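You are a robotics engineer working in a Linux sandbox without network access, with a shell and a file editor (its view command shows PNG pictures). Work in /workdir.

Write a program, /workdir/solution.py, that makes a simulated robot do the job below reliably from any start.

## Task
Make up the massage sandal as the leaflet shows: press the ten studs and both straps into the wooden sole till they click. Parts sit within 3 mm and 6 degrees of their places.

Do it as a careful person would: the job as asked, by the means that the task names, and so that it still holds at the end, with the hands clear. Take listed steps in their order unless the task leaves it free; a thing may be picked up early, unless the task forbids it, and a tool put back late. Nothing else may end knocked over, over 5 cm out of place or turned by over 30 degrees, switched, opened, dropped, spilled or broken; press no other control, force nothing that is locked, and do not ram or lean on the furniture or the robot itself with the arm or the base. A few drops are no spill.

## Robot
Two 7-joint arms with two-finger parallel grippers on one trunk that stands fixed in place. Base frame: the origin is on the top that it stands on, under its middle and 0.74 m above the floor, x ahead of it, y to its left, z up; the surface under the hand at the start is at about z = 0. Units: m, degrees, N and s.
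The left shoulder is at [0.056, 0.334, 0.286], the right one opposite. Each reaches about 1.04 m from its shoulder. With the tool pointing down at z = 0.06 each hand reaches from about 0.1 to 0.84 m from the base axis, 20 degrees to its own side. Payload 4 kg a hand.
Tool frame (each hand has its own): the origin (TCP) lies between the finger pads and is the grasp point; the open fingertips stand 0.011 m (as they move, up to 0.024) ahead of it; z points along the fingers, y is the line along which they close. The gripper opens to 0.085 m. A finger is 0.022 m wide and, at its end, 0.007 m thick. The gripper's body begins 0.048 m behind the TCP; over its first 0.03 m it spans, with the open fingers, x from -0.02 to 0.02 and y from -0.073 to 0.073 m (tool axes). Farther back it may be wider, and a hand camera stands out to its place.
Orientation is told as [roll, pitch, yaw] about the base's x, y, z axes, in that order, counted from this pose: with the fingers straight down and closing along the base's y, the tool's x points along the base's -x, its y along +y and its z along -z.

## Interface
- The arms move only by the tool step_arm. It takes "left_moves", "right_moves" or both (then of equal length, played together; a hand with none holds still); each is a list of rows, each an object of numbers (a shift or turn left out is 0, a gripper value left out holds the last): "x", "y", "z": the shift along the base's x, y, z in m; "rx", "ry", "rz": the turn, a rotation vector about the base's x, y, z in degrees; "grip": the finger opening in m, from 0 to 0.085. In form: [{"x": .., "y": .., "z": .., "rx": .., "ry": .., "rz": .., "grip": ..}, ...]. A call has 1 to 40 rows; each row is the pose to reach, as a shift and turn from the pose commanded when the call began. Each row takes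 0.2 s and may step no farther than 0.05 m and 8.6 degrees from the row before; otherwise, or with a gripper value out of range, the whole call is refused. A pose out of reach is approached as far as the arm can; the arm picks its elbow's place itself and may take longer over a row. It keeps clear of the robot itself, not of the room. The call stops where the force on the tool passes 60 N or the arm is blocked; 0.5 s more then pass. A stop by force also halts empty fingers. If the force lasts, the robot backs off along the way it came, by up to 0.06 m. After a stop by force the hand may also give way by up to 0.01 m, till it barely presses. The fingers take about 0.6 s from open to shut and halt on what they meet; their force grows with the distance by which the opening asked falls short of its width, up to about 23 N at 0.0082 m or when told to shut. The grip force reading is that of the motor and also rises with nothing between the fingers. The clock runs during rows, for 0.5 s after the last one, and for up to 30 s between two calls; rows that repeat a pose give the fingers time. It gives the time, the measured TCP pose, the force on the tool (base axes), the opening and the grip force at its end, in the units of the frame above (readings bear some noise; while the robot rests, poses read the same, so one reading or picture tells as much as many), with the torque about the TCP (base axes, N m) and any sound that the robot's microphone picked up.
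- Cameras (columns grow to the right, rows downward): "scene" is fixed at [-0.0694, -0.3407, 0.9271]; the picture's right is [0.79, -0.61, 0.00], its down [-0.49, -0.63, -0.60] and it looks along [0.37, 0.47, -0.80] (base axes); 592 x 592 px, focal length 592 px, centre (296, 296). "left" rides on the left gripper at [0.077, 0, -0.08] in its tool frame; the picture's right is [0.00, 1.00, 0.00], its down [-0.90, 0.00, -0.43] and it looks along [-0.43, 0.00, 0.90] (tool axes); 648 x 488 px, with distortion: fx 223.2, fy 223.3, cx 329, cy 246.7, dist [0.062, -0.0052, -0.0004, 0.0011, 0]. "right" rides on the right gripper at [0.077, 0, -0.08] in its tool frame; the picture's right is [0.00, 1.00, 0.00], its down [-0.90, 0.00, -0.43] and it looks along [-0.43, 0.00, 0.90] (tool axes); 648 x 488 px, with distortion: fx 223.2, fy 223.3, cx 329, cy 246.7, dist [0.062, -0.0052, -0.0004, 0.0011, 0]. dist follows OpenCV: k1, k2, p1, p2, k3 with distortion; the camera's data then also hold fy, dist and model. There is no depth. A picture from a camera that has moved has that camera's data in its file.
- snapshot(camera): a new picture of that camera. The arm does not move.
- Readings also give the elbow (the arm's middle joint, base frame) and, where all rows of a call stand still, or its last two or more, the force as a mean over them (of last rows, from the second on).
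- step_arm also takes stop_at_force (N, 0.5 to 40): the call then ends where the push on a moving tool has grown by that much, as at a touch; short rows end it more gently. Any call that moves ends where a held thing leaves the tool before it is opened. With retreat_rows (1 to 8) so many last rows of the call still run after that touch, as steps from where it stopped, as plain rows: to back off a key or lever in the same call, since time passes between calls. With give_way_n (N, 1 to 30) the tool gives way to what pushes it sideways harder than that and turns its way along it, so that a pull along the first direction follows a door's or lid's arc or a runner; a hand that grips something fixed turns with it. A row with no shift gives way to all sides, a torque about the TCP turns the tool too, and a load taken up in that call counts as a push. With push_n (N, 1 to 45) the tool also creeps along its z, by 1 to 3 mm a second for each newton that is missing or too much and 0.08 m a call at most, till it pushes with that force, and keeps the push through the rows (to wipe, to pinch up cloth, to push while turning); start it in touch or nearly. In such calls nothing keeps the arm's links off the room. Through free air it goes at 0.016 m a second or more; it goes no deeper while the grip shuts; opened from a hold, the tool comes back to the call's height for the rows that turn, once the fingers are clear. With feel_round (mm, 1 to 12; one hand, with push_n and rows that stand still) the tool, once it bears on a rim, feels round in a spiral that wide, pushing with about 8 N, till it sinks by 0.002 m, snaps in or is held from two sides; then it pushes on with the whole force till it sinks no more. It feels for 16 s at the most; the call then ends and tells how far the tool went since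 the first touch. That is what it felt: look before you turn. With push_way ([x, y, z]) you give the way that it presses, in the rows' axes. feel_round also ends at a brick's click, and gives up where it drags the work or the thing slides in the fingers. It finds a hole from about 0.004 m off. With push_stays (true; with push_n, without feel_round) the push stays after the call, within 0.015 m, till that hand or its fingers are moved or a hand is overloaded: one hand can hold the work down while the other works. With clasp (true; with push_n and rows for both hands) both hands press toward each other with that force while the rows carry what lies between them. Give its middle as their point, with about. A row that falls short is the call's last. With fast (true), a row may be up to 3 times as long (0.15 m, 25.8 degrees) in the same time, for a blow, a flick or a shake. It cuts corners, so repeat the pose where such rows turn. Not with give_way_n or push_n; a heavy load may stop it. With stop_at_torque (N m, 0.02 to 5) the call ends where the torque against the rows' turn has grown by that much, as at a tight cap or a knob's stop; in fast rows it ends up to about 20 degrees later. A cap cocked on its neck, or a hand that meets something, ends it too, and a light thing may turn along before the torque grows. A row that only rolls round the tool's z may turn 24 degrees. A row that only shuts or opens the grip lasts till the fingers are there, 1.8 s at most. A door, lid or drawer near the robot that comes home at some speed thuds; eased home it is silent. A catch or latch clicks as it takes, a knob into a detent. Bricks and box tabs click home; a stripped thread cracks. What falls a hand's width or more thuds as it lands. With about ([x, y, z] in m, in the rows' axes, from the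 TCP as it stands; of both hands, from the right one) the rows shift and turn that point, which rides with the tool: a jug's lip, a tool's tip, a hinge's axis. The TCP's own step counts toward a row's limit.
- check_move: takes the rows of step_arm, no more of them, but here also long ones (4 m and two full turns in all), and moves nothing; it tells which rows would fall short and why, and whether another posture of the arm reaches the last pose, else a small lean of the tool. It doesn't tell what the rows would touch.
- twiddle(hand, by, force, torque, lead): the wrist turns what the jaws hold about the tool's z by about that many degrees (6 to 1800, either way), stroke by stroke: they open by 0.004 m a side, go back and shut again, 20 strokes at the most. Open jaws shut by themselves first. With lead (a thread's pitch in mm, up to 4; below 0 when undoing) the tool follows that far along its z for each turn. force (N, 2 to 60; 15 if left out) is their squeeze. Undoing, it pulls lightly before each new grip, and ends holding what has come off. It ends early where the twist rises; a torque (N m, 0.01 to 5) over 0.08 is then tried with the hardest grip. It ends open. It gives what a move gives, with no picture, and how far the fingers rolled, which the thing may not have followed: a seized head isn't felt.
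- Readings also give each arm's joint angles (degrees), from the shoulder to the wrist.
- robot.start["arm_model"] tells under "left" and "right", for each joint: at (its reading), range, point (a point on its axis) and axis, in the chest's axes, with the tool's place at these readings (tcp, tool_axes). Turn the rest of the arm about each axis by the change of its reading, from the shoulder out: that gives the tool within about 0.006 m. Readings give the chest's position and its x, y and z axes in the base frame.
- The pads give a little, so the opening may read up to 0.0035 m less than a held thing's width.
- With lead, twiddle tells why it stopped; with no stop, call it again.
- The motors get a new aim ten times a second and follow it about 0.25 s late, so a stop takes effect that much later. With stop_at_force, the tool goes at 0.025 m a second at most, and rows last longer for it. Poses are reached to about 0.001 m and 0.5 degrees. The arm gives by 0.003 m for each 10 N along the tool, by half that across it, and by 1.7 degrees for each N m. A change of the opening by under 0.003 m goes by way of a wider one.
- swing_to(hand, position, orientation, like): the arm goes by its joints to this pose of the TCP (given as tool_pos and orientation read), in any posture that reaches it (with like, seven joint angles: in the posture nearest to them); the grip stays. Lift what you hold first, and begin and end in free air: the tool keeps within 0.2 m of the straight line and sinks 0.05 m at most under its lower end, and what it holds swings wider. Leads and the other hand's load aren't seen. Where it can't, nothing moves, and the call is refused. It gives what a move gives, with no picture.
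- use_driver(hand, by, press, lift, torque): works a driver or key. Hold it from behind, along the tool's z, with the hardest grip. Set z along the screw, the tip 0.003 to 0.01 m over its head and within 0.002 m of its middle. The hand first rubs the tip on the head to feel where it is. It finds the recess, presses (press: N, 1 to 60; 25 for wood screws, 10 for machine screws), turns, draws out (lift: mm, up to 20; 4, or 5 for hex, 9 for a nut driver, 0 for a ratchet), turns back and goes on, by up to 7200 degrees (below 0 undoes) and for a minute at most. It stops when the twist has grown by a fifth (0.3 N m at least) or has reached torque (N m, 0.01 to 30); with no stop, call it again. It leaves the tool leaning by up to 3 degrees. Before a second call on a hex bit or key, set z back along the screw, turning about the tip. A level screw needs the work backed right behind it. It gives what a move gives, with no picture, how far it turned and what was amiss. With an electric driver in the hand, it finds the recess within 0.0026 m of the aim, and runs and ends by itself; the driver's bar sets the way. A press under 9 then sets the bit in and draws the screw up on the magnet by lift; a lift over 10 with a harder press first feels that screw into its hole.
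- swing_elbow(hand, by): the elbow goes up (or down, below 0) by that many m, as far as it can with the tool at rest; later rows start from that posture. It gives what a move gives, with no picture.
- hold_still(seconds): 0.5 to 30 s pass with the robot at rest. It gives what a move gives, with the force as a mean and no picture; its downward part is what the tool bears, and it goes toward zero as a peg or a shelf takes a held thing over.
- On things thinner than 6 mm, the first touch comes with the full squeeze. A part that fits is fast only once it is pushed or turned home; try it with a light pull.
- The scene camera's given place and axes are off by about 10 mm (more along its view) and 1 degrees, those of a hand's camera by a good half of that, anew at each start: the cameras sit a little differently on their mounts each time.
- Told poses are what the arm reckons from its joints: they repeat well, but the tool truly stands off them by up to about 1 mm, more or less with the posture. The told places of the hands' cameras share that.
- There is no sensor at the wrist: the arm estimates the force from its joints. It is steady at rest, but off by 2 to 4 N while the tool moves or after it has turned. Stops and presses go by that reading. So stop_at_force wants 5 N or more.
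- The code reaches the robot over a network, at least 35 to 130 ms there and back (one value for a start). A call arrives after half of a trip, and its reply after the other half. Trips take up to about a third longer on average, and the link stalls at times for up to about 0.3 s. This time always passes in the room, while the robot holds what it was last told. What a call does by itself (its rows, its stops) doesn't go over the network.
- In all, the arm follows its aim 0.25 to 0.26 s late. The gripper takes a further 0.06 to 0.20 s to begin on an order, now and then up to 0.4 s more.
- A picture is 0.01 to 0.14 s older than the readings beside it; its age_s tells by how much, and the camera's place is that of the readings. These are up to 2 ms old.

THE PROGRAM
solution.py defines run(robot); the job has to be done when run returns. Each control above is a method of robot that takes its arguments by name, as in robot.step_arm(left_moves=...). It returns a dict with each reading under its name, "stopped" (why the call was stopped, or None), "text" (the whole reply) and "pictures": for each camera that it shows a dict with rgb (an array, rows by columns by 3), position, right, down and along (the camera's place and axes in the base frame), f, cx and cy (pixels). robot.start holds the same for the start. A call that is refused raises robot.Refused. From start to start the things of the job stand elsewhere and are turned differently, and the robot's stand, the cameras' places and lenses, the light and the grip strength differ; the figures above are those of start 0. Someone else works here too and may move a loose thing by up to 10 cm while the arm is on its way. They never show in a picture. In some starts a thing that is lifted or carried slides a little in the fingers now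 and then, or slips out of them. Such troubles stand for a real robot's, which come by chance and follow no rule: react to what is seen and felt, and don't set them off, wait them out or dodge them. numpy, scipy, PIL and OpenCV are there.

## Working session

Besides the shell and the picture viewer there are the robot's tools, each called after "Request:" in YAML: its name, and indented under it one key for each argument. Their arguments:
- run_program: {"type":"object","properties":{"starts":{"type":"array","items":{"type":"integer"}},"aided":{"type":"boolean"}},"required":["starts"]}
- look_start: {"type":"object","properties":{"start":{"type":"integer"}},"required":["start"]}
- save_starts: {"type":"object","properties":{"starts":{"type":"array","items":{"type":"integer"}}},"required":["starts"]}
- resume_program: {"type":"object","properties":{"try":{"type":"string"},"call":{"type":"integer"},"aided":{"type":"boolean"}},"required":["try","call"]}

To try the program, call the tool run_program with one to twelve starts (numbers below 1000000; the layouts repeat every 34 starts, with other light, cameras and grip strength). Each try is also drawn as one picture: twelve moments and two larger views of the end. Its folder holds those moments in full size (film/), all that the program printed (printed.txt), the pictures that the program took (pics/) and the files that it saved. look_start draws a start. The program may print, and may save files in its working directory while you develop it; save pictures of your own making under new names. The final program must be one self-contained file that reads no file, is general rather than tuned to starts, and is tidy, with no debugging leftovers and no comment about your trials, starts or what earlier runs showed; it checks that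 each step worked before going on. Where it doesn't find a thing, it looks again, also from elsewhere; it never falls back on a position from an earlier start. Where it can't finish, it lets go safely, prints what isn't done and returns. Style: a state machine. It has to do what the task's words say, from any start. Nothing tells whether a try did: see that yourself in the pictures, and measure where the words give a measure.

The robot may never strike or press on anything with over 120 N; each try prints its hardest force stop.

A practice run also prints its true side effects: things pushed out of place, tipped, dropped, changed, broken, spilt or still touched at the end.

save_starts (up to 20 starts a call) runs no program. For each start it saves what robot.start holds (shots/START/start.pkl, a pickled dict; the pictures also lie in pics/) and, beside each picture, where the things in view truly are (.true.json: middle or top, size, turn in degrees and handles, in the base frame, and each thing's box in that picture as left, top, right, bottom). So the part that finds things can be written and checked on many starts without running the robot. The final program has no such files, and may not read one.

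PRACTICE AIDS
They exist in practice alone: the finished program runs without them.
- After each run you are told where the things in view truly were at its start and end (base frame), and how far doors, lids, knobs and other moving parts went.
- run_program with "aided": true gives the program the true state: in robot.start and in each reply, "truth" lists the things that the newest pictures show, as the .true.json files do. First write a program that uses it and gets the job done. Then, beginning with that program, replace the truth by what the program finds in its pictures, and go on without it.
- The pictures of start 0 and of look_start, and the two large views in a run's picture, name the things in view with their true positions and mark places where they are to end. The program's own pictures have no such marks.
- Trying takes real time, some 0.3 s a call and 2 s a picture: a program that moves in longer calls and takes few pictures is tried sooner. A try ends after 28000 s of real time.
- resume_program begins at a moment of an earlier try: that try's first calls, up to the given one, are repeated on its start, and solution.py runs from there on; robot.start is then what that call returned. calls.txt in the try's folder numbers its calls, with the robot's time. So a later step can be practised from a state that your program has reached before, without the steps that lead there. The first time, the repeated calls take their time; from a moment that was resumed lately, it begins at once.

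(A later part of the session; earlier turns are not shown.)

```bash
cd /workdir; cat src/d_arm.py src/e_view.py
```

```text
# ------------------------------------------------------------------------------------ arms

WIDE_OPEN = 85 * MM
HIGH = 0.32
AMPLE_ROOM = np.array([20, 42]) * MM  # to what lies below the hand, and to what rises beside it
LEAST_ROOM = 10 * MM
FAILURE_STRAIN = 4
GIVE_PER_NEWTON = np.array([0.15, 0.15, 0.3]) * MM
JOINT_LOWS = np.array([-125, -60, 0, 25, -140, 12, -162])
JOINT_HIGHS = np.array([125, 110, 0, 142, 140, 112, 162])


class Setback(Exception):
    """A step did not work out; the robot has to take stock before it goes on."""


class NoWay(Setback):
    """A move was given up before the arm had stirred."""


class Arm:
    """One arm, moved through postures with the elbow straight above the line from shoulder to wrist."""

    def __init__(self, robot, name):
        self.robot, self.name, self.reading = robot, name, robot.start
        model = robot.start["arm_model"][name]
        points = np.array(model["point"] + [model["tcp"]]) + robot.start["chest position"]
        self.shoulder = np.r_[points[0, :2], points[1, 2]]
        self.upper, self.fore, self.hand = length(np.diff(points[1::2], axis=0))
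        self.side = -np.sign(model["axis"][0][2])
        self.parking = pointing_down(np.r_[self.shoulder[:2], HIGH] + turn_z(self.side * 72) @ [0.42, 0, 0],
                                     self.side * 170)
        self.aim = self.pose
        self.camera_mount = Pose()
        self.load = np.zeros((0, 3))
        self.clicked = False
        self.failures = []

    def read(self, what):
        return np.array(self.reading[f"{self.name}_{what}"], float)

    @property
    def pose(self):
        turn = Rotation.from_euler("xyz", self.read("orientation"), degrees=True).as_matrix()
        return Pose(self.read("tool_pos"), turn @ FINGERS_DOWN)

    @property
    def gap(self):
        return float(self.read("finger_gap"))

    def chain(self, joints):
        """The elbow, the wrist and the tool's pose at these joint angles."""
        upper = turn_z(-self.side * joints[0]) @ turn_y(joints[1])
        fore = upper @ turn_y(joints[3])
        tool = fore @ turn_z(self.side * joints[4]) @ turn_y(joints[5]) @ turn_z(self.side * joints[6] + 180)
        elbow = self.shoulder + self.upper * upper[:, 2]
        wrist = elbow + self.fore * fore[:, 2]
        return elbow, wrist, Pose(wrist + self.hand * tool[:, 2], tool)

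    def joints_for(self, pose):
        wrist = pose.p - self.hand * pose.R[:, 2] - self.shoulder
        bend = np.arccos(np.clip((wrist @ wrist - self.upper ** 2 - self.fore ** 2) / (2 * self.upper * self.fore), -1, 1))
        lean = angle_between(wrist, UP) - heading([self.upper + self.fore * np.cos(bend), self.fore * np.sin(bend)])
        rest = (turn_z(heading(wrist)) @ turn_y(lean + np.degrees(bend))).T @ pose.R
        twist, nod = heading(rest[:, 2]), angle_between(rest[:, 2], UP)
        roll = wrap(heading((turn_z(twist) @ turn_y(nod)).T @ rest[:, 0]) - 180)
        return np.array([-self.side * heading(wrist), lean, 0, np.degrees(bend), self.side * twist, nod, self.side * roll])

    def strain(self, pose):
        """Zero for an easy pose; more toward the joints' limits and where a move has failed; infinite beyond the limits."""
        joints = self.joints_for(pose)
        spare = np.minimum(joints - JOINT_LOWS, JOINT_HIGHS - joints)
        if spare.min() < 0:
            return np.inf
        failures = sum(length(failed.p - pose.p) < 30 * MM and length(failed.turn_to(pose)) < 35 for failed in self.failures)
        return FAILURE_STRAIN * failures + ramp(spare[3:], np.array([4, 60, 10, 30]), 0) @ [0.5, 0.5, 1, 1]

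    def balls(self, pose, gap):
        """The hand, its load and the arm's links as balls: their middles and radii."""
        _, points, radii = hand_shape(round(gap / MM))
        elbow, wrist, _ = self.chain(self.joints_for(pose))
        links = np.vstack([np.linspace(pose.apply([0, 0, -0.16]), wrist, 6), np.linspace(wrist, elbow, 8)])
        return (np.vstack([pose.apply(points), pose.apply(self.load), links]),
                np.r_[radii, np.zeros(len(self.load)), np.linspace(42, 62, 6) * MM, np.full(8, 62 * MM)])

    @cached_property
    def parked_solids(self):
        elbow, wrist, tool = self.chain(self.joints_for(self.parking))
        return [Solid(Pose((start + end) / 2, facing(end - start)), (width, width, length(end - start) + 0.08), width / 2)
                for start, end, width in ((self.shoulder, elbow, 0.16), (elbow, wrist, 0.16), (wrist, tool.p, 0.22))]

    def note(self, reply):
        """Keeps the readings. A part snaps as it goes home and pops as it comes loose."""
        self.reading = reply
        for sound in re.findall("snap|click|pop", " ".join(re.findall("heard.*", reply["text"]))):
            self.clicked = sound != "pop"

    def is_at(self, pose, shift, turn):
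        return length(self.pose.p - pose.p) < shift and length(pose.turn_to(self.pose)) < turn

    def follow(self, poses, grip=None, **options):
        """Plays the poses as one call. Rows count from the commanded pose, so that is kept track of."""
        rows = [dict(zip(("x", "y", "z", "rx", "ry", "rz"), map(float, np.r_[pose.p - self.aim.p, self.aim.turn_to(pose)])))
                for pose in poses]
        if grip is not None:
            rows[0]["grip"] = float(grip)
        force_before = self.read("force")
        self.note(self.robot.step_arm(**{f"{self.name}_moves": rows}, **options))
        self.aim = poses[-1] if self.is_at(poses[-1], 1.6 * MM, 0.9) else self.pose
        if self.reading["stopped"] or "push_n" in options:
            push = (self.read("force") - force_before) @ self.pose.R
            self.aim = self.pose @ Pose(-GIVE_PER_NEWTON * push)

    def move(self, pose, step=25 * MM, **options):
        """Goes straight to the pose and tells whether it got there."""
        self.follow(self.aim.line_to(pose, step) + [pose], **options)
        return not self.reading["stopped"] and self.is_at(pose, 5 * MM, 3)

    def settle(self, pose):
        """Takes out what is left of the way to a pose in free air."""
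        for _ in range(2):
            if not self.is_at(pose, 0.85 * MM, 0.55):
                self.aim = self.pose
                self.move(pose)

    def touch_down(self, deepest):
        """Sinks in small steps till something holds the tool back. That is gentler than a stop by force."""
        start, forces = self.aim, [self.read("force")[2]]
        for depth in np.arange(MM / 2, deepest, MM / 2):
            goal = start.shifted(-UP * depth)
            self.follow([goal])
            self.aim = goal
            forces.append(self.read("force")[2])
            if self.pose.p[2] - goal.p[2] > 0.8 * MM and forces[-1] - np.median(forces[:-1]) > 3:
                return

    def set_grip(self, gap):
        self.follow([self.aim], grip=gap)

    def sweep(self, start, end, step=45 * MM, turn=8.0):
        """The tool's poses while all joints go evenly from one set of angles to another."""
        count = int(np.abs(end - start).max() / turn) + 1
        while True:
            poses = [self.chain(joints)[2] for joints in np.linspace(start, end, count + 1)]
            excess = max(max(length(a.p - b.p) / step, length(a.turn_to(b)) / turn) for a, b in zip(poses, poses[1:]))
            if excess <= 1:
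                return poses[1:]
            count = int(count * excess) + 1

    def way_out(self, pose, room):
        """Poses that lead from a cramped place toward the open."""
        for _ in range(5):
            if np.all(room(pose) > AMPLE_ROOM):
                return
            tries = [pose.shifted(turn_z(yaw) @ [0.025, 0, 0.01]) for yaw in range(0, 360, 60)]
            tries += [pose.shifted(UP * 0.02).turned(UP * turn, pose.p) for turn in (-15, 0, 15)]
            pose = max(tries, key=lambda trial: (room(trial) - AMPLE_ROOM).min() - self.strain(trial) * MM)
            yield pose

    def detours(self, ends, room):
        """Poses by way of which the arm may get from one end to the other."""
        for end, other_end in zip(ends, ends[::-1]):
            exits = [end, *self.way_out(end, room)]
            yield from exits[1:]
            yield from (exits[-1].shifted(UP * rise) for rise in (0.05, 0.13, 0.3))
            yield end.shifted(other_end.p - end.p + UP * 0.03)
            outward = turn_z(heading(end.p - self.shoulder))
            for (reach, z), like in product(((0.29, 0.17), (0.4, 0.38)), ends):
                yield pointing_down(self.shoulder * [1, 1, 0] + outward @ [reach, 0, z], heading(like.R[:, 1]) - 90)

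    def route(self, goal, obstacles, gap):
        """Joint angles at the corners of a short way to the goal, with ample room wherever its ends allow. Or None."""
        def room(pose):
            return obstacles.gaps(*self.balls(pose, gap))

        def squeeze(start, end):
            worst = 0
            for pose in self.sweep(start, end, 25 * MM):
                gaps = room(pose)
                if gaps.min() < min(LEAST_ROOM, end_rooms.min()):
                    return np.inf
                away = np.array([length(pose.p - other.p) for other in ends])
                worst = max(worst, *np.minimum(AMPLE_ROOM, (end_rooms + 0.3 * away).min()) - gaps)
            return worst

        ends = [self.aim, goal]
        end_rooms = np.array([room(end).min() - MM for end in ends])
        poses = ends + [pose for pose in self.detours(ends, room)
                        if np.isfinite(self.strain(pose)) and room(pose).min() > min(LEAST_ROOM, end_rooms.min())]
        nodes, tried = np.array([self.joints_for(pose) for pose in poses]), set()
        costs = length((nodes[:, None] - nodes) * [1.5, 1.5, 0, 1.5, 1, 1, 1]) + 10
        while True:
            distances, next_node = dijkstra(costs, indices=1, return_predecessors=True)
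            if not np.isfinite(distances[0]):
                return None
            way = [0]
            while way[-1] != 1:
                way.append(next_node[way[-1]])
            untried = [leg for leg in zip(way, way[1:]) if leg not in tried]
            if not untried:
                return nodes[way]
            a, b = untried[-(len(tried) % 4 // 2)]
            costs[a, b] = costs[b, a] = costs[a, b] + 12 * squeeze(nodes[a], nodes[b]) / MM
            tried |= {(a, b), (b, a)}

    def play(self, poses, grip=None):
        """Follows a long way in several calls, and tells whether it got through."""
        for first in range(0, len(poses), 34):
            piece = poses[first:first + 34]
            self.follow(self.aim.line_to(piece[0], 49 * MM, 8.5) + piece[1:], grip)
            if self.reading["stopped"] or not self.is_at(piece[-1], 8 * MM, 4):
                return False
        return True

    def travel(self, goal, obstacles, grip=None):
        """Goes to the goal round the obstacles. If something is in the way after all, it goes back as it came."""
        corners = self.route(goal, obstacles, max(self.gap, grip or 0))
        if corners is None:
            self.failures.append(goal)
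            raise NoWay(f"the {self.name} arm found no free way")
        self.raise_elbow()
        poses = [self.aim]
        for start, end in zip(corners, corners[1:]):
            poses += self.sweep(start, end, (25 if len(self.load) else 45) * MM) + [self.chain(end)[2]]
        if not self.play(poses, grip):
            reason = self.reading["stopped"] or "it fell short"
            if "held thing" not in reason:
                self.failures.append(goal)
                reached = np.argmin([length(self.joints_for(pose) - self.joints_for(self.pose)) for pose in poses])
                self.play(poses[:reached][::-1] + poses[:1])
            raise Setback(f"the {self.name} arm did not get through: {reason}")

    def raise_elbow(self):
        """The elbow drifts sideways as the arm works; this puts it back."""
        if length(self.read("elbow") - self.chain(self.joints_for(self.pose))[0]) > 0.08:
            self.note(self.robot.swing_elbow(hand=self.name, by=0.3))
            self.aim = self.pose

    def swing_to(self, pose):
        """Goes to the pose by the joints, which also puts the elbow where travel expects it."""
        orientation = Rotation.from_matrix(pose.R @ FINGERS_DOWN).as_euler("xyz", degrees=True)
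        self.note(self.robot.swing_to(hand=self.name, position=pose.p.tolist(), orientation=orientation.tolist(),
                                      like=self.joints_for(pose).tolist()))
        self.aim = self.pose

    def look(self):
        time.sleep(0.2)
        reply = self.robot.snapshot(camera=self.name)
        self.note({**self.reading, **reply})
        return View(reply["pictures"][self.name], self)


# ------------------------------------------------------------------------------------ pictures

MAT_COLOUR = np.array([80, 105, 85], np.float32)
STUD_KINDS = [kind for kind, shape in SHAPES.items() if shape.is_stud]


def colour_shares(rgb):
    """For each colour of the job, how far each pixel has it (0 to 1). The green mat sets the white balance."""
    image = cv2.GaussianBlur(rgb.astype(np.float32), (0, 0), 0.7)
    sample = cv2.blur(image, (5, 5))[::3, ::3].reshape(-1, 3)
    green = (sample[:, 1] > 1.08 * sample[:, 0]) & (sample[:, 1] > 1.02 * sample[:, 2]) & (sample[:, 1] > 50)
    if green.any():
        image *= MAT_COLOUR / np.median(sample[green], axis=0)
    logs = np.log((image + 8) / (MAT_COLOUR[1] + 8))
    red, blue, light = logs[..., 0] - logs[..., 1], logs[..., 2] - logs[..., 1], logs.max(2)
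    purple, cool = blue + red, blue - red
    wood = ramp(red, -0.08, 0.02) * ramp(cool, -0.22, -0.34) * ramp(purple, -0.1, -0.17) * ramp(light, -0.7, -0.4)
    return {
        "red": ramp(red, 0.3, 0.55) * ramp(purple, 0.05, 0.25),
        "blue": ramp(cool, 0.25, 0.55),
        "yellow": ramp(blue, -0.55, -0.8) * ramp(purple, -0.4, -0.55) * ramp(red, 0.34, 0.26),
        "black": (ramp(red, -0.19, -0.11) * ramp(red, 0.15, 0.08) * ramp(cool, -0.45, -0.3)
                  * ramp(purple - 0.14 * light, -0.25, -0.17) * ramp(light, 0.15, -0.05)),
        "brown": (ramp(red, -0.02, 0.12) * ramp(red, 0.65, 0.45)
                  * ramp(purple - 0.06 * light, -0.21, -0.12) * ramp(light, 0.45, 0.25)),
        "mat": ramp(red, -0.11, -0.19) * ramp(cool, 0.4, 0.25),
        "wood": wood,
        "lit wood": wood * ramp(light, 0, 0.25),
        "white": ramp(np.abs(red), 0.17, 0.12) * ramp(np.abs(blue), 0.26, 0.19) * ramp(light, 0.1, 0.3),
    }


class View:
    """A picture from a hand's camera."""

    def __init__(self, picture, arm):
        axes = Rotation.from_matrix(np.transpose([picture["right"], picture["down"], picture["along"]])).as_matrix()
        self.arm, self.told_camera, self.rgb = arm, Pose(picture["position"], axes), np.asarray(picture["rgb"])
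        self.focal = np.array([picture["f"], picture.get("fy", picture["f"])])
        self.centre = np.array([picture["cx"], picture["cy"]])
        self.distortion = np.array(picture.get("dist", np.zeros(5)), float)
        self.fingers = placed(hand_shape(round(arm.gap / MM))[0], arm.pose)
        self.percents = {colour: np.rint(100 * share).astype(np.uint8) for colour, share in colour_shares(self.rgb).items()}
        self.mask = self.masked_for = None

    def share(self, colour):
        return self.percents[colour] / np.float32(100)

    @property
    def camera(self):
        return self.told_camera @ self.arm.camera_mount

    def distort(self, slopes):
        k1, k2, p1, p2, k3 = self.distortion
        x, y = slopes.T
        square = np.minimum(x * x + y * y, 5)
        scale = 1 + square * (k1 + square * (k2 + square * k3)) + 2 * (p1 * y + p2 * x)
        return np.stack([x * scale + p2 * square, y * scale + p1 * square], -1)

    def project(self, points):
        local = self.camera.local(np.reshape(points, (-1, 3)))
        return self.distort(np.clip(local[:, :2] / np.maximum(local[:, 2:], MM), -9, 9)) * self.focal + self.centre

    def rays(self, pixels):
        seen = slopes = (np.reshape(pixels, (-1, 2)) - self.centre) / self.focal
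        for _ in range(8):
            slopes = slopes + seen - self.distort(slopes)
        rays = np.c_[slopes, np.ones(len(slopes))] @ self.camera.R.T
        return rays / length(rays)[:, None]

    def on_level(self, pixels, z):
        """The points at height z that these pixels show."""
        eye, rays = self.camera.p, self.rays(pixels)
        return eye + rays * ((z - eye[2]) / np.minimum(rays[:, 2], -1e-3))[:, None]

    def unmasked(self):
        """A coarse copy of the picture that is true where no finger is in the way, and false along its rim."""
        if self.masked_for is not self.arm.camera_mount:
            self.masked_for, eye = self.arm.camera_mount, self.camera.p
            rows, columns = (np.arange(0, size, 4) + 1.5 for size in self.rgb.shape[:2])
            far = eye + self.rays(grid(rows, columns)[:, ::-1])
            blocked = np.any([solid.grown(2 * MM).blocks(eye, far) for solid in self.fingers], axis=0)
            self.mask = np.pad(~blocked.reshape(len(rows), -1)[1:-1, 1:-1], 1)
        return self.mask

    def cells(self, points):
        """The rows and the columns at which the points lie, or the nearest ones on the picture's rim."""
        return np.clip(np.rint(self.project(points))[:, ::-1], 0, np.subtract(self.rgb.shape[:2], 1)).astype(int).T

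    def shows(self, points, obstacles=None):
        """Which points lie in the picture, hidden neither by the fingers nor by the obstacles."""
        points = np.reshape(points, (-1, 3))
        shown = self.unmasked()[tuple(self.cells(points) // 4)]
        if obstacles and shown.any():
            shown[shown] = ~obstacles.hide(self.camera.p, points[shown])
        return shown

    def hole_pixels(self):
        """The middles of small dark spots with wood all round them."""
        red = cv2.GaussianBlur(self.rgb[..., 0].astype(np.float32), (0, 0), 0.7)
        depth = 1 - red / np.maximum(cv2.morphologyEx(red, cv2.MORPH_CLOSE, np.ones((25, 25))), 1)
        found = []
        for window, blob in blobs(depth > 0.33, 3, 500):
            core = ndimage.binary_dilation(blob)
            rim = ndimage.binary_dilation(core, iterations=2) & ~core
            wood, blue, yellow = (self.percents[colour][window] for colour in ("wood", "blue", "yellow"))
            if wood[rim].mean() > 70 and blue[blob].mean() < 10 and yellow[rim].mean() < 10:
                found.append(blob_middle(window, core * ramp(depth[window], 0.2, 0.5)))
        return found

    def stud_pixels(self, kind):
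        """The middles of the patches in a stud's colour that are about as large as its head would be on the sole."""
        found = []
        for window, blob in blobs(self.percents[kind] > 50, 8, 5000):
            blob = ndimage.binary_fill_holes(blob)
            pixel = blob_middle(window, blob)
            head = Pose(self.on_level(pixel, SOLE_TOP)[0] - UP * PEG_LENGTH).apply(SHAPES[kind].hulls[0])
            if 0.5 < blob.sum() / (cv2.contourArea(cv2.convexHull(self.project(head).astype(np.float32))) + 1) < 1.5:
                found.append(pixel)
        return found


def blobs(mask, least, most):
    """The connected patches of a mask, each as a window with a border and the patch within it."""
    count, labels, stats, _ = cv2.connectedComponentsWithStats(mask.astype(np.uint8))
    for label in range(1, count):
        left, top, width, height, area = stats[label]
        if least <= area <= most:
            window = np.s_[max(top - 4, 0):top + height + 4, max(left - 4, 0):left + width + 4]
            yield window, labels[window] == label


def blob_middle(window, weights):
    return np.array(ndimage.center_of_mass(weights))[::-1] + [window[1].start, window[0].start]


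# ------------------------------------------------------------------------------------ finding the sole

Sighting = namedtuple("Sighting", "view sole holes pixels points filled")


def sight_sole(view, expected=None):
    """Finds the sole by its pattern of holes, for which studs in their places stand in. None if it isn't seen."""
    marks = [("hole", pixel, SOLE_TOP) for pixel in view.hole_pixels()]
    for kind in STUD_KINDS:
        marks += [(kind, pixel, SOLE_TOP + 0.45 * (SHAPES[kind].height - PEG_LENGTH)) for pixel in view.stud_pixels(kind)]
    if len(marks) < 5:
        return None
    kinds, pixels, heights = map(np.array, zip(*marks))
    places = view.on_level(pixels, heights)[:, :2]
    fits = (kinds[:, None] == "hole") | (kinds[:, None] == HOLE_KINDS)

    # With points as complex numbers, each pair of marks taken for a pair of holes gives a turn and a shift.
    seen, pattern = places @ [1, 1j], HOLES @ [1, 1j]
    seen_spans, spans = seen[:, None] - seen, pattern[:, None] - pattern
    alike = np.abs(np.abs(np.triu(seen_spans))[:, :, None, None] - np.abs(spans)) < 0.1 * np.abs(spans)
    a, b, i, j = np.nonzero(alike & (np.abs(spans) > 0.06) & fits[:, None, :, None] & fits[None, :, None, :])
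    if not len(a):
        return None
    turns = seen_spans[a, b] / spans[i, j]
    guesses = turns[:, None] * (pattern - pattern[i, None]) + seen[a, None]
    misses, nearest = cKDTree(places).query(np.stack([guesses.real, guesses.imag], -1))
    votes = fits[nearest, np.arange(len(HOLES))] * ramp(misses, 4 * MM, 1.5 * MM)
    scores = (votes * np.where(kinds == "hole", 1, 1.4)[nearest]).sum(1)
    if expected:
        known = expected.apply(at_height(HOLES, 0))[:, :2] @ [1, 1j]
        scores += 3 * (np.abs(guesses - known).max(1) < 8 * MM)
    best = scores.argmax()
    if scores[best] < 7.5:
        return None

    holes = np.flatnonzero(votes[best] > 0)
    used = nearest[best, holes]
    filled = kinds[used] != "hole"
    weights = np.where(filled, 0.5, 1) * (0.15 / length(np.c_[places[used], heights[used]] - view.camera.p))
    points = np.c_[HOLES[holes], heights[used]]
    origin = seen[a[best]] - turns[best] * pattern[i[best]]
    fit = least_squares(lambda x: ((flat_pose(*x).apply(points)[:, :2] - places[used]) * weights[:, None]).ravel() / MM,
                        [origin.real, origin.imag, np.angle(turns[best], deg=True)],
                        x_scale=[MM, MM, 1], loss="soft_l1", f_scale=0.2)
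    return Sighting(view, flat_pose(*fit.x), holes, pixels[used], points, filled)


def calibrate_camera(arm, sightings):
    """Fits how the camera sits on the hand to sightings of the sole, and tells whether they all agree with that."""
    def misses(x):
        arm.camera_mount = Pose(x[:3] * MM, Rotation.from_rotvec(x[3:6], degrees=True).as_matrix())
        sole = sightings[-1].sole @ flat_pose(x[6] * MM, x[7] * MM, x[8])
        return [seen.view.project(sole.apply(seen.points)) - seen.pixels for seen in sightings]

    fit = least_squares(lambda x: np.r_[np.vstack(misses(x)).ravel(), x[:3] / 20, x[3:6] / 2],
                        np.zeros(9), loss="soft_l1", f_scale=0.5)
    agreed = all(np.median(length(miss)) < 0.9 for miss in misses(fit.x))
    if not agreed:
        arm.camera_mount = Pose()
    return agreed
```

```bash
cd /workdir; cat src/f_find.py
```

```text
# ------------------------------------------------------------------------------------ finding the large things

CELL = 4 * MM
BENCH_XS, BENCH_YS = np.arange(0, 0.8, CELL), np.arange(-0.56, 0.84, CELL)
BENCH, BENCH_SHAPE = grid(BENCH_XS, BENCH_YS), (len(BENCH_XS), len(BENCH_YS))
PLATE_HEIGHT, SHOE_HEIGHT, LEAFLET_HEIGHT = 15 * MM, 162 * MM, 270 * MM


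def tally(views, colours, points, counts=View.shows):
    """For each point: in how many of the views it has each of the colours, and in how many it is seen at all."""
    sums, count = np.zeros((len(colours), len(points))), np.zeros(len(points))
    for view in views:
        (rows, columns), shown = view.cells(points), counts(view, points)
        sums += [view.share(colour)[rows, columns] * shown for colour in colours]
        count += shown
    return sums, count


def bench_map(views, colour, z, obstacles):
    """The tally for one colour over the whole bench at one height."""
    sums, count = tally(views, [colour], at_height(BENCH, z), lambda view, points: view.shows(points, obstacles))
    return sums.reshape(BENCH_SHAPE), count.reshape(BENCH_SHAPE)


def look_up(chart, points):
    """A bench map's values under the points."""
    return ndimage.map_coordinates(chart, ((points[:, :2] - BENCH[0]) / CELL).T, order=1, output=float)


def bench_rectangles(mask):
    """Rectangles round the broad patches of a bench map, each as middle, size and yaw."""
    disc = cv2.getStructuringElement(cv2.MORPH_ELLIPSE, (13, 13))
    labels, count = ndimage.label(cv2.morphologyEx(mask.astype(np.uint8), cv2.MORPH_OPEN, disc))
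    return [cv2.minAreaRect(BENCH[labels.ravel() == label + 1].astype(np.float32)) for label in range(count)]


def fit_outline(chart, corners, guess):
    """Slides and turns an outline (counter-clockwise corners) till a bench map's patch ends at it.

    Gives the contrast across the outline and its pose."""
    probes = list(product(zip(corners, corners[1:]), np.linspace(0.08, 0.92, 12), (-1.5, -0.5, 0.5, 1.5)))
    edges = np.array([a + along * (b - a) for (a, b), along, _ in probes])
    inward = np.array([inset * (b - a)[::-1] * [-1, 1] / length(b - a) for (a, b), _, inset in probes])
    signs, pose = np.sign([inset for _, _, inset in probes]), guess
    for step in np.geomspace(20, 0.6, 16) * MM:
        points = at_height(edges + inward * max(step, 3 * MM), 0)
        steps = grid(*[[0, -1, 1]] * 3) * [step, step, np.degrees(step / length(corners).max())]
        tries = [pose @ flat_pose(*change) for change in steps]
        contrasts = [2 * (look_up(chart, trial.apply(points)) * signs).mean() for trial in tries]
        pose = tries[np.argmax(contrasts)]
    return max(contrasts), pose


def find_boards(views, obstacles):
    wood, count = bench_map(views, "lit wood", BOARD_TOP, obstacles)
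    share, boards = wood / (count + 0.1), []
    corners = np.array([(-1, -1), (1, -1), (1, 1), (-1, 1), (-1, -1)]) * BOARD.half[:2]
    for middle, size, yaw in bench_rectangles(ndimage.binary_closing(share > 0.55, iterations=2)):
        contrast, pose = max((fit_outline(share, corners, flat_pose(*middle, yaw + turn)) for turn in (0, 90)),
                             key=lambda fit: fit[0])
        if contrast > 0.5 and min(size) > 1.2 * BOARD.half[1]:
            boards.append(BOARD.placed(pose))
    return boards


def beyond_mat(mat):
    """The wall behind the mat, and room for the low things that are kept on the bench to its left."""
    far, left = BENCH[mat.ravel()].max(0) / MM + 5
    return [block((far, far + 300), (-1200, 1400), (0, 1200)), block((-100, far), (left, 1400), (0, 45)),
            block((-100, far), (left + 150, 1400), (0, 120))]


def find_leaflet(views, covered):
    """The leaflet's solids, if a white face of its width rises from the near edge of a covered patch."""
    half_width, half_depth = LEAFLET_FOOT.half[:2] - [0, 5 * MM]
    corners = np.array([(-1, 0), (-1, -1), (1, -1), (1, 0)]) * [half_width, half_depth]
    face = LEAFLET_FACE.pose.apply(grid(np.linspace(-0.9, 0.9, 12), np.linspace(-0.95, 0, 8), [1]) * LEAFLET_FACE.half)
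    for (middle, size, yaw), quarter in product(bench_rectangles(covered), range(4)):
        across, deep = np.roll(size, quarter)
        guess = flat_pose(*middle, yaw + 90 * quarter) @ Pose((0, half_depth - deep / 2, 0))
        if across > 1.5 * half_width and guess.R[:, 1] @ guess.p > 0:
            contrast, pose = fit_outline(covered.astype(float), corners, guess)
            white, count = tally(views, ["white"], pose.apply(face))
            if contrast > 0.4 and white.sum() > 0.3 * count.sum():
                return placed(LEAFLET_SOLIDS, pose)
    return []


def find_clutter(covered, height):
    """Whatever else covers much of the mat is given the room of a shoe on its stand: a plate with a tall body on it."""
    solids = []
    for middle, size, yaw in bench_rectangles(covered):
        body = np.array(size) - 24 * MM * (np.array(size) == min(size))
        solids += [Solid(flat_pose(*middle, yaw, PLATE_HEIGHT / 2), (*np.add(size, 10 * MM), PLATE_HEIGHT)),
                   Solid(flat_pose(*middle, yaw, height / 2), (*body, height), min(body.min() / 2, 50 * MM))]
    return solids


# ------------------------------------------------------------------------------------ finding the parts

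SHIFTING, SLIDING, LEVEL, FREE = [0, 1], [0, 1, 5], [0, 1, 2, 5], [0, 1, 2, 3, 4, 5]  # shifts along and turns about x, y, z
FLOORS = np.array([0, BOARD_TOP - PEG_LENGTH, BOARD_TOP, SOLE_TOP])


class Patch:
    """What a view shows of one colour round a point, redrawn square to the line of sight."""
    SIZE, FINE = 64, 4

    def __init__(self, view, kind, point, scene, others):
        eye = view.camera.p
        self.frame, self.range = Pose(eye, facing(point - eye)), length(point - eye)
        self.cell = (0.9 if SHAPES[kind].is_stud else 2.4) * MM
        steps = (np.arange(self.SIZE) - (self.SIZE - 1) / 2) * self.cell
        points = self.frame.apply(at_height(grid(steps, steps)[:, ::-1], self.range))
        self.usable = scene.in_plain_sight(view, points, others).reshape(self.SIZE, -1).astype(np.float32)
        seen = ndimage.map_coordinates(view.share(kind), view.project(points).T[::-1], order=1)
        self.seen = seen.reshape(self.SIZE, -1) * self.usable

    def draw(self, part):
        """The part's silhouette, as far as it would be seen."""
        canvas, pose = np.zeros((self.SIZE * self.FINE,) * 2, np.float32), self.frame.inverse() @ part.pose
        for hull in part.shape.hulls:
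            points = pose.apply(hull)
            pixels = (points[:, :2] / points[:, 2:] * self.range / self.cell + self.SIZE / 2) * self.FINE - 0.5
            cv2.fillConvexPoly(canvas, cv2.convexHull(np.rint(pixels * 16).astype(np.int32)), 1.0, shift=4)
        return cv2.resize(cv2.erode(canvas, None), (self.SIZE,) * 2, interpolation=cv2.INTER_AREA) * self.usable

    def misses(self, part, blur=1.0):
        return cv2.GaussianBlur(self.draw(part) - self.seen, (0, 0), blur).ravel()

    def offset(self, part):
        """The shift across the line of sight that lays the part best on what is seen."""
        reach = self.SIZE // 5
        overlap = cv2.matchTemplate(np.pad(self.seen - 0.5 * self.usable, reach), self.draw(part), cv2.TM_CCORR)
        return (np.array(cv2.minMaxLoc(overlap)[3]) - reach) * self.cell

    def overlap(self, part):
        """The area that the part shares with what is seen, and the area of both together close round it."""
        drawn = self.draw(part)
        near = self.seen * cv2.dilate(drawn, np.ones((9, 9)))
        return np.array([np.minimum(drawn, near).sum(), np.maximum(drawn, near).sum()])


def likeness(part, patches):
    shared, together = sum(patch.overlap(part) for patch in patches)
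    return shared / (together + 10)


def mismatch(part, patches):
    return sum(np.square(patch.misses(part)).sum() for patch in patches)


def refine_part(part, patches, freedoms, blurs=(3, 2, 2, 1, 1, 1)):
    """Moves the part in the given freedoms till its silhouettes fit."""
    units = np.diag([patches[0].cell / 2] * 3 + [4 if part.shape.is_stud else 2] * 3)[freedoms]

    def moved(change):
        return Part(part.kind, part.pose.turned(change[3:], part.middle).shifted(change[:3]))

    def misses(change):
        trial = moved(change)
        return np.concatenate([patch.misses(trial, blur) for patch in patches])

    for blur in blurs:
        slopes = np.array([misses(unit) - misses(-unit) for unit in units], float) / 2
        normal = slopes @ slopes.T
        damping = (0.002 * normal.trace() + 1e-6) * np.eye(len(units))
        part = moved(np.clip(np.linalg.solve(normal + damping, -slopes @ misses(np.zeros(6))), -5, 5) @ units)
    return part


def fit_part(kind, point, patches):
    """The part near the point, in whichever way of resting fits the patches best."""
    def doubt(part):
        return mismatch(part, patches) * (1 + ramp(-part.floor, 2 * MM, 6 * MM))

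    shape, across = SHAPES[kind], np.vstack([patch.frame.R.T[:2] for patch in patches])
    finalists = []
    for rest in shape.rests:
        guesses = []
        for yaw in [0] if shape.is_stud and abs(rest[2, 2]) > 0.9 else range(0, 360, 20):
            turn = turn_z(yaw) @ rest
            part = Part(kind, Pose(point - turn[:, 2] * shape.height / 2, turn))
            shift = np.linalg.lstsq(across, np.concatenate([patch.offset(part) for patch in patches]), rcond=0.1)[0]
            guesses.append(Part(kind, part.pose.shifted(shift)))
        finalists += [refine_part(part, patches, LEVEL) for part in sorted(guesses, key=doubt)[:2]]
    resting = min(finalists, key=lambda part: doubt(part) * (1 if part.tilt < 1 else 1.15))
    leaning = refine_part(resting, patches, FREE)
    if doubt(leaning) < 0.6 * doubt(resting):
        return Part(kind, Pose(leaning.pose.p, facing(leaning.pose.R[:, 2]))) if shape.is_stud else leaning
    rise = min(FLOORS - resting.floor, key=abs)
    if rise > -2.5 * MM and (rise < 2.5 * MM or resting.floor < 0):
        return refine_part(Part(kind, resting.pose.shifted(UP * rise)), patches, SLIDING, (1, 1))
    return resting


class Scene:
    """What is known to stand and lie on the bench."""

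    def __init__(self, arms):
        self.arms, self.sole, self.loose, self.fitted = arms, None, [], set()
        self.fixed = MAST_SOLIDS + [s for arm in arms for s in placed(SHOULDER_SOLIDS, Pose(arm.shoulder * [1, 1, 0]))]
        self.tall, self.boards = self.fixed + UNSEEN_THINGS, []
        self.bare = self.mat = self.covered = np.zeros(BENCH_SHAPE, bool)

    def map_mat(self, views):
        """Adds to what is known of the mat's outline, and gives the cells within it that were not seen bare."""
        green, count = bench_map(views, "mat", 0, self.obstacles())
        self.bare = self.bare | ndimage.binary_opening(green > 0.7, iterations=5)
        if not self.bare.any():
            raise Setback("the mat is not in sight")
        cells = self.bare.astype(np.uint8)
        self.mat = ndimage.binary_erosion(cv2.fillConvexPoly(cells, cv2.convexHull(cv2.findNonZero(cells)), 1), iterations=2)
        return self.mat & (green < 0.5) & ((count > 1) | self.covered)

    def map_large_things(self, views):
        latest = next(filter(None, (sight_sole(view, self.sole) for view in reversed(views))), None)
        if latest is None:
            raise Setback("the sole is not in sight")
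        self.sole, self.tall, self.boards = latest.sole, list(self.fixed), []
        self.boards = find_boards(views, self.obstacles())
        self.covered = self.map_mat(views)
        leaflet = find_leaflet(views, self.covered)
        self.tall += leaflet
        unexplained = self.map_mat(views) & (self.obstacles().distance(at_height(BENCH, 0)).reshape(BENCH_SHAPE) > 0)
        self.tall += find_clutter(unexplained, SHOE_HEIGHT if leaflet else LEAFLET_HEIGHT) + beyond_mat(self.mat)

    def obstacles(self, parts=(), arm=None):
        """The large things and the given parts; for an arm, the other one in its parking place as well."""
        solids = self.tall + self.boards + [s for part in parts for s in part.solids]
        solids += placed(SOLE_SOLIDS, self.sole) if self.sole else []
        return Obstacles(solids + [s for other in self.arms if arm and other is not arm for s in other.parked_solids])

    def seated(self, step):
        return Part(LEAFLET_STEPS[step][0], seat_of(step, self.sole))

    def step_of(self, part):
        """The step in whose holes the part stands, or None."""
        for step in range(len(LEAFLET_STEPS)):
            seat = self.seated(step)
            if seat.kind == part.kind and length((seat.middle - part.middle) * [1, 1, 0.6]) < 6 * MM:
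                return step
        return None

    def parts(self, but=None):
        return [part for part in self.loose if part is not but] + [self.seated(step) for step in self.fitted]

    def in_plain_sight(self, view, points, parts=()):
        """Which points the view shows against the mat or wood, where nothing else has a part's colour."""
        eye = view.camera.p
        behind = eye + (points - eye) * (eye[2] / np.maximum(eye[2] - points[:, 2], MM))[:, None]
        return (view.shows(points, self.obstacles(parts)) & (look_up(self.mat, behind) > 0.5)
                & ~Obstacles([solid.grown(4 * MM) for solid in self.tall]).hide(eye, behind))

    def patches(self, views, kind, point, parts=()):
        patches = [Patch(view, kind, point, self, parts) for view in views]
        return [patch for patch in patches if patch.usable.mean() > 0.2]

    def likely_spots(self, views):
        """For each kind, the points above the mat at which most views show its colour, best first."""
        levels = np.arange(8, 82, 8) * MM
        votes = np.zeros((len(SHAPES), len(levels), len(BENCH)), np.float32)
        for level, z in enumerate(levels):
            points = at_height(BENCH, z)
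            cells = np.flatnonzero(tally(views, list(SHAPES), points)[0].max(0) > 1)
            if len(cells):
                sums, count = tally(views, list(SHAPES), points[cells], self.in_plain_sight)
                votes[:, level, cells] = ramp(sums / (count + 1), 0.35, 0.75) * (sums > 1)
        spots = {}
        for (kind, shape), kind_votes in zip(SHAPES.items(), votes):
            heap = ndimage.gaussian_filter(kind_votes.sum(0).reshape(BENCH_SHAPE), 1.2 if shape.is_stud else 8)
            peaks = np.flatnonzero((heap == ndimage.maximum_filter(heap, 5)) & (heap > 0.04))
            spots[kind] = []
            for peak in peaks[np.argsort(-heap.flat[peaks])][:PART_COUNTS[kind] + 2]:
                weights = kind_votes * (length(BENCH - BENCH[peak]) < (14 if shape.is_stud else 65) * MM)
                spots[kind].append(np.r_[weights.sum(0) @ BENCH, weights.sum(1) @ levels] / (weights.sum() + 1e-9))
        return spots

    def parts_at(self, kind, spots, views):
        """The parts of one kind that the views bear out at these spots."""
        found = []
        for spot in spots:
            near = sorted((view for view in views if view.shows(spot, Obstacles(self.tall))[0]),
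                          key=lambda view: length(view.camera.p - spot))
            patches = self.patches(near[:4], kind, spot)
            if len(patches) > 1:
                part = fit_part(kind, spot, patches)
                found.append((likeness(part, patches), part))
        parts = []
        for score, part in sorted(found, key=lambda pair: -pair[0]):
            if score > 0.4 and all(length(part.middle - other.middle) > 12 * MM for other in parts):
                parts.append(part)
        return parts[:PART_COUNTS[kind]]

    def find_parts(self, views):
        return [part for kind, spots in self.likely_spots(views).items() for part in self.parts_at(kind, spots, views)]
```

```bash
cd /workdir; cat src/g_plan.py
```

```text
# ------------------------------------------------------------------------------------ where to look from

CAMERA_ON_TOOL = np.array([77, 0, -80]) * MM
SURVEY_STOPS = {
    "left": [(0.17, 0.64, 290), (0.42, 0.50, 180), (0.20, 0.09, 250), (0.40, 0.24, 180), (0.46, 0.56, 72), (0.28, 0.60, 130)],
    "right": [(0.30, -0.40, 60), (0.42, -0.20, 180), (0.40, 0.02, 180), (0.20, -0.10, -100), (0.21, 0.07, -10),
              (0.46, -0.20, -25)],
}
SOLE_STOPS = [(30, 0, 0.2), (130, 0, 0.13), (230, 0, 0.13), (80, 25, 0.12)]


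def viewpoints(arm, part, obstacles, earlier):
    """Poses from which the hand's camera sees the part close, aslant and not as in the earlier views, the best first."""
    here, options = arm.joints_for(arm.aim), []
    for yaw, aside, height in product(range(0, 360, 30), (-0.9, -0.5, 0, 0.5, 0.9), (0.15, 0.19, 0.25, 0.33)):
        turn = turn_z(yaw) @ FINGERS_DOWN
        sight = turn @ [-0.25, aside, 1]
        pose = Pose(part.middle - sight * height - turn @ CAMERA_ON_TOOL, turn)
        repeats = sum(ramp(angle_between(sight, part.middle - view.camera.p), 65, 0) for view in earlier)
        way = length(arm.joints_for(pose) - here)
        heappush(options, (arm.strain(pose) + 15 * height - 2 * abs(aside) + 4 * repeats + way / 250, len(options), pose, False))
    while options and np.isfinite(options[0][0]):
        cost, number, pose, checked = heappop(options)
        if checked:
            yield pose
            continue
        below, beside = obstacles.gaps(*arm.balls(pose, arm.gap))
        if min(below, beside) > 20 * MM:
            eye, outline = pose.apply(CAMERA_ON_TOOL), part.outline
            cost += 8 * obstacles.hide(eye, outline + 0.02 * (eye - outline)).mean() + 2 * ramp(beside, 45 * MM, 20 * MM)
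            heappush(options, (cost, number, pose, True))


# ------------------------------------------------------------------------------------ how to take and where to put

HOVER = 50 * MM
RELEASE_SLACK, SET_DOWN_SLACK = 8 * MM, 16 * MM
RELEASE_HEIGHT = 1.2 * MM
Grasp = namedtuple("Grasp", "tool width opening cost least_width")  # the tool's pose is in the part's frame
Plan = namedtuple("Plan", "cost arm grasp pick place inserts")


def pinches(spot, width, ways):
    """Grasps that close along the y of a frame on the part, with the camera on either side, opened wide or narrowly.

    A way gives the tool's tilt about that y, how far the spot lies aside of the pads' middle line and behind
    their tips (mm), and a cost."""
    grasps = []
    for tilt, aside, depth, cost in ways:
        tool = spot @ Pose(R=turn_y(tilt) @ FINGERS_DOWN) @ Pose((-aside * MM, 0, depth * MM - tip_reach(width)))
        for roll, (slack, risk) in product((0, 180) if tilt % 180 or aside else (0,), ((13, 0), (6, 2))):
            grasps.append(Grasp(tool @ Pose(R=turn_z(roll)), width, width + slack * MM, cost + risk, width))
    return grasps


@lru_cache(maxsize=None)
def grasps_of(kind):
    """The grasps of a kind of part by their use: to press it in, to stand it up on the mat, or just to shift it."""
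    shape = SHAPES[kind]
    if shape.is_stud:
        ways = {
            "press": [(0, 0, 3.5, 0), (0, 5, 3.5, 1.5), (15, -5, 2.2, 2), (30, -6.5, 1.8, 3), (40, -7, 1.7, 4)],
            "stand": [(35, 7, 3, 1), (28, 7, 3, 1.5), (43, 7, 2.8, 2)],
            "shift": [(90, 0, 3, 1), (90, 6, 3, 2), (90, -6, 3, 2), (70, 5, 3, 2), (110, -5, 3, 2), (50, 7, 3, 3),
                      (130, -7, 3, 3), (135, 7, 3, 1), (150, 7, 3, 1), (180, 0, 3.5, 1)],
        }
        return {use: pinches(Pose((0, 0, 16 * MM)), shape.width, ways[use]) for use in ways}
    crown = Pose((0, 0, shape.height - 2 * MM))
    press = pinches(crown, shape.width, [(tilt, 0, 13, tilt / 12) for tilt in (0, 15, 30, 45)])
    stand, shift = pinches(crown, shape.width, [(55, 0, 13, 4)]), []
    to_edge = flat_pose(0, shape.width / 2, 90)
    for end in (-1, 1):
        foot = Pose((end * shape.span / 2, -9 * MM, 18 * MM)) @ to_edge
        stand += pinches(foot, 8 * MM, [(45, 11, 0, 1)])
        shift += pinches(foot, 8 * MM, [(135, -11, 0, 1), (110, -8, 0, 2), (90, 0, 0, 2), (70, 8, 0, 2)])
    for number, piece in enumerate(shape.solids[:8]):
        band = piece.pose @ Pose(R=turn_y(90 if number < 4 else -90)) @ to_edge
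        shift += pinches(band, 5 * MM, [(90, 0, 11, 1), (70, 3, 9.5, 2), (110, -3, 9.5, 2), (45, 5, 6, 3), (135, -5, 6, 3)])
        if number in (1, 6):
            stand += pinches(band, 5 * MM, [(45, 5.7, 5.3, 3), (33, 6.5, 6.9, 3.5), (57, 4.1, 4.5, 3.5)])
    return {"press": press, "stand": stand, "shift": shift}


def snatches(part):
    """Grasps of a stud at any turn about the vertical. They leave open how it ends up lying, but get it out of a corner."""
    ways = [(0, 0, 4.5, 0), (0, 5, 4.5, 1.5), (0, 9, 4.5, 3), (25, -7, 3, 3), (45, -7, 2.8, 4)]
    for yaw in range(0, 360, 15):
        head = Pose((0, 0, 16 * MM), part.pose.R.T @ turn_z(yaw))
        across = head.local(np.vstack(part.shape.hulls))[:, 1]
        for grasp in pinches(head @ Pose((0, (across.min() + across.max()) / 2, 0)), np.ptp(across) - 2 * MM, ways):
            yield grasp._replace(least_width=7 * MM)


def thumbs_on(kind):
    """In place of grasps: the shut fingertips on top of the part."""
    return pinches(Pose((0, 0, SHAPES[kind].height)), 0, [(0, 0, 0, 0), (15, -4, 0, 3)])[::2]


def tool_poses(part, grasp):
    """All the tool's poses that give this grasp, the part being symmetric."""
    round_about = part.shape.is_stud and not 25 < part.tilt < 155
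    return [part.pose @ Pose(R=turn_z(spin)) @ grasp.tool for spin in range(0, 360, 15 if round_about else 180)]


def lean_of(tool):
    return angle_between(tool.R[:, 2], -UP)


def above(tool):
    """From here the hand comes with a part, and to here it lifts one."""
    return tool.shifted(UP * HOVER)


def behind(tool):
    """From here the empty hand comes, and to here it draws back."""
    return tool @ Pose((0, 0, -HOVER))


class Planner:
    """Chooses arm, grasp and place for a part's next move."""

    def __init__(self, scene, part):
        self.scene, self.part = scene, part
        self.obstacles = {arm: scene.obstacles(scene.parts(but=part), arm) for arm in scene.arms}

    def pose_cost(self, arm, pose, gap, limit=np.inf):
        """What it costs to come to this pose and leave it again with the fingers so far open."""
        def gaps(where):
            return self.obstacles[arm].gaps(*arm.balls(where, gap))

        if lean_of(pose) > 75:
            return np.inf
        crossing = ramp(-arm.side * pose.p[1], 0.27, 0.6)
        cost = arm.strain(pose) + (lean_of(pose) / 50) ** 2 + 15 * crossing
        if cost >= limit:
            return np.inf
        hovers = above(pose), behind(pose)
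        cost += max(map(arm.strain, hovers)) / 2 + length(arm.joints_for(pose) - arm.joints_for(arm.aim)) / 400
        if cost >= limit:
            return np.inf
        below, beside = gaps(pose)
        cost += 4 * ramp(beside, 12 * MM, 0) ** 2
        if cost >= limit or min(below, beside) < MM:
            return np.inf
        below, beside = np.min([gaps(hover) for hover in hovers], axis=0)
        cost += 2 * ramp(beside, 40 * MM, 0)
        return cost if cost < limit and min(below, beside) > 3 * MM else np.inf

    def best_pose(self, arm, poses, gap, limit=np.inf, surcharge=lambda pose: 0):
        cost, best = np.inf, None
        for pose in poses:
            trial = surcharge(pose)
            trial += self.pose_cost(arm, pose, gap, min(cost, limit) - trial)
            if trial < cost:
                cost, best = trial, pose
        return cost, best

    def best_seating(self, arm, grasp, step, limit=np.inf):
        """The best pose of the tool with the part pressed home. The camera should not be turned from the sole."""
        def blindness(tool):
            return 2 * ramp((tool.p - self.scene.sole.p)[:2] @ tool.R[:2, 0], 0, 0.08)

        return self.best_pose(arm, tool_poses(self.scene.seated(step), grasp), grasp.width + RELEASE_SLACK, limit, blindness)

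    @cached_property
    def spot_costs(self):
        """For each cell of the bench, how cramped and how far off it is as a place for the part."""
        floor = at_height(BENCH, 10 * MM)
        from_rim = ndimage.distance_transform_edt(self.scene.mat).ravel() * CELL
        from_tall = Obstacles(self.scene.tall).distance(floor + UP * 0.05)
        from_any = self.scene.obstacles(self.scene.parts(but=self.part)).distance(floor)
        room = np.min([from_any, from_rim - 0.05, from_tall - 0.04], axis=0) - self.part.shape.span / 2
        costs = 3 * ramp(room, 0.08, 0.025) + length(floor - self.part.middle) + length(floor - self.scene.sole.p)
        return np.where(room < 0.025, np.inf, costs)

    def free_spots(self, arm):
        """A few roomy spots on the mat within the arm's reach, each with a cost."""
        costs = self.spot_costs + 9 * ramp(np.abs(length(BENCH - arm.shoulder[:2]) - 0.42), 0.14, 0.38)
        spots = []
        while len(spots) < 10 and np.isfinite(costs.min()):
            spots.append((costs.min(), BENCH[costs.argmin()]))
            costs[length(BENCH - spots[-1][1]) < 0.07] = np.inf
        return spots

    def best_stopover(self, arm, grasp, rest, limit=np.inf):
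        """The best pose of the tool to leave the part resting so on the mat, where it can be taken on from."""
        cost, best, gap = np.inf, None, grasp.width + SET_DOWN_SLACK
        part = Part.resting(self.part.kind, np.zeros(2), rest)
        tool = min(tool_poses(part, grasp), key=lean_of)
        fall = max(2 * MM - tool.apply(hand_shape(round(gap / MM))[1])[:, 2].min(), RELEASE_HEIGHT)
        if fall > (2 if part.tilt < 1 else 14) * MM:
            return cost, best
        for (spot_cost, spot), yaw in product(self.free_spots(arm), range(0, 360, 30)):
            there, trial = flat_pose(*spot, yaw, fall), spot_cost + fall / (4 * MM)
            if trial < min(cost, limit):
                trial += self.pose_cost(arm, there @ tool, gap, min(cost, limit) - trial)
            if trial < min(cost, limit) and 45 < part.tilt < 135:
                onward, lying = grasps_of(part.kind)["stand"], Part(part.kind, there @ part.pose)
                trial += min(way.cost + self.best_pose(arm, tool_poses(lying, way), way.opening, cost - trial - way.cost)[0]
                             for way in onward if way.cost <= 2)
            if trial < min(cost, limit):
                cost, best = trial, there @ tool
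        return cost, best

    def plan(self, step, arm_in_use):
        """Into the step's seat, if one is given and that can be done well, else onto the mat as nearly upright as can be."""
        grasps, rests = grasps_of(self.part.kind), self.part.shape.rests
        as_it_is = max(rests, key=lambda rest: -abs(rest[2, 2] - self.part.pose.R[2, 2]))
        stages = [(0, None, [] if step is None else grasps["press"]), (7, rests[0], grasps["press"] + grasps["stand"]),
                  (22, rests[-2], grasps["shift"]), (40, as_it_is, grasps["shift"]),
                  (40, as_it_is, snatches(self.part) if self.part.shape.is_stud else [])]
        best = Plan(np.inf, *[None] * 5)
        for stage_cost, rest, choices in stages:
            picks = []
            for grasp, arm in product(choices, self.scene.arms):
                cost = stage_cost + grasp.cost + 0.5 * (arm is not arm_in_use)
                if cost < best.cost:
                    pick_cost, pick = self.best_pose(arm, tool_poses(self.part, grasp), grasp.opening, best.cost - cost)
                    picks.append((cost + pick_cost, arm, grasp, pick))
            for cost, arm, grasp, pick in sorted(picks, key=lambda option: option[0]):
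                if cost + (0 if rest is None else 2.5) >= best.cost:
                    break
                if rest is None:
                    place_cost, place = self.best_seating(arm, grasp, step, best.cost - cost)
                else:
                    place_cost, place = self.best_stopover(arm, grasp, rest, best.cost - cost)
                if place:
                    best = Plan(cost + place_cost, arm, grasp, pick, place, rest is None)
        return best if best.arm else None

    def plan_press(self, step, arm_in_use):
        """Which hand is to press on the step's part, and how."""
        plans = []
        for thumb, arm in product(thumbs_on(self.part.kind), self.scene.arms):
            cost, place = self.best_seating(arm, thumb, step)
            if place:
                plans.append(Plan(cost + thumb.cost + 0.5 * (arm is not arm_in_use), arm, thumb, None, place, True))
        return min(plans, key=lambda plan: plan.cost, default=None)
```

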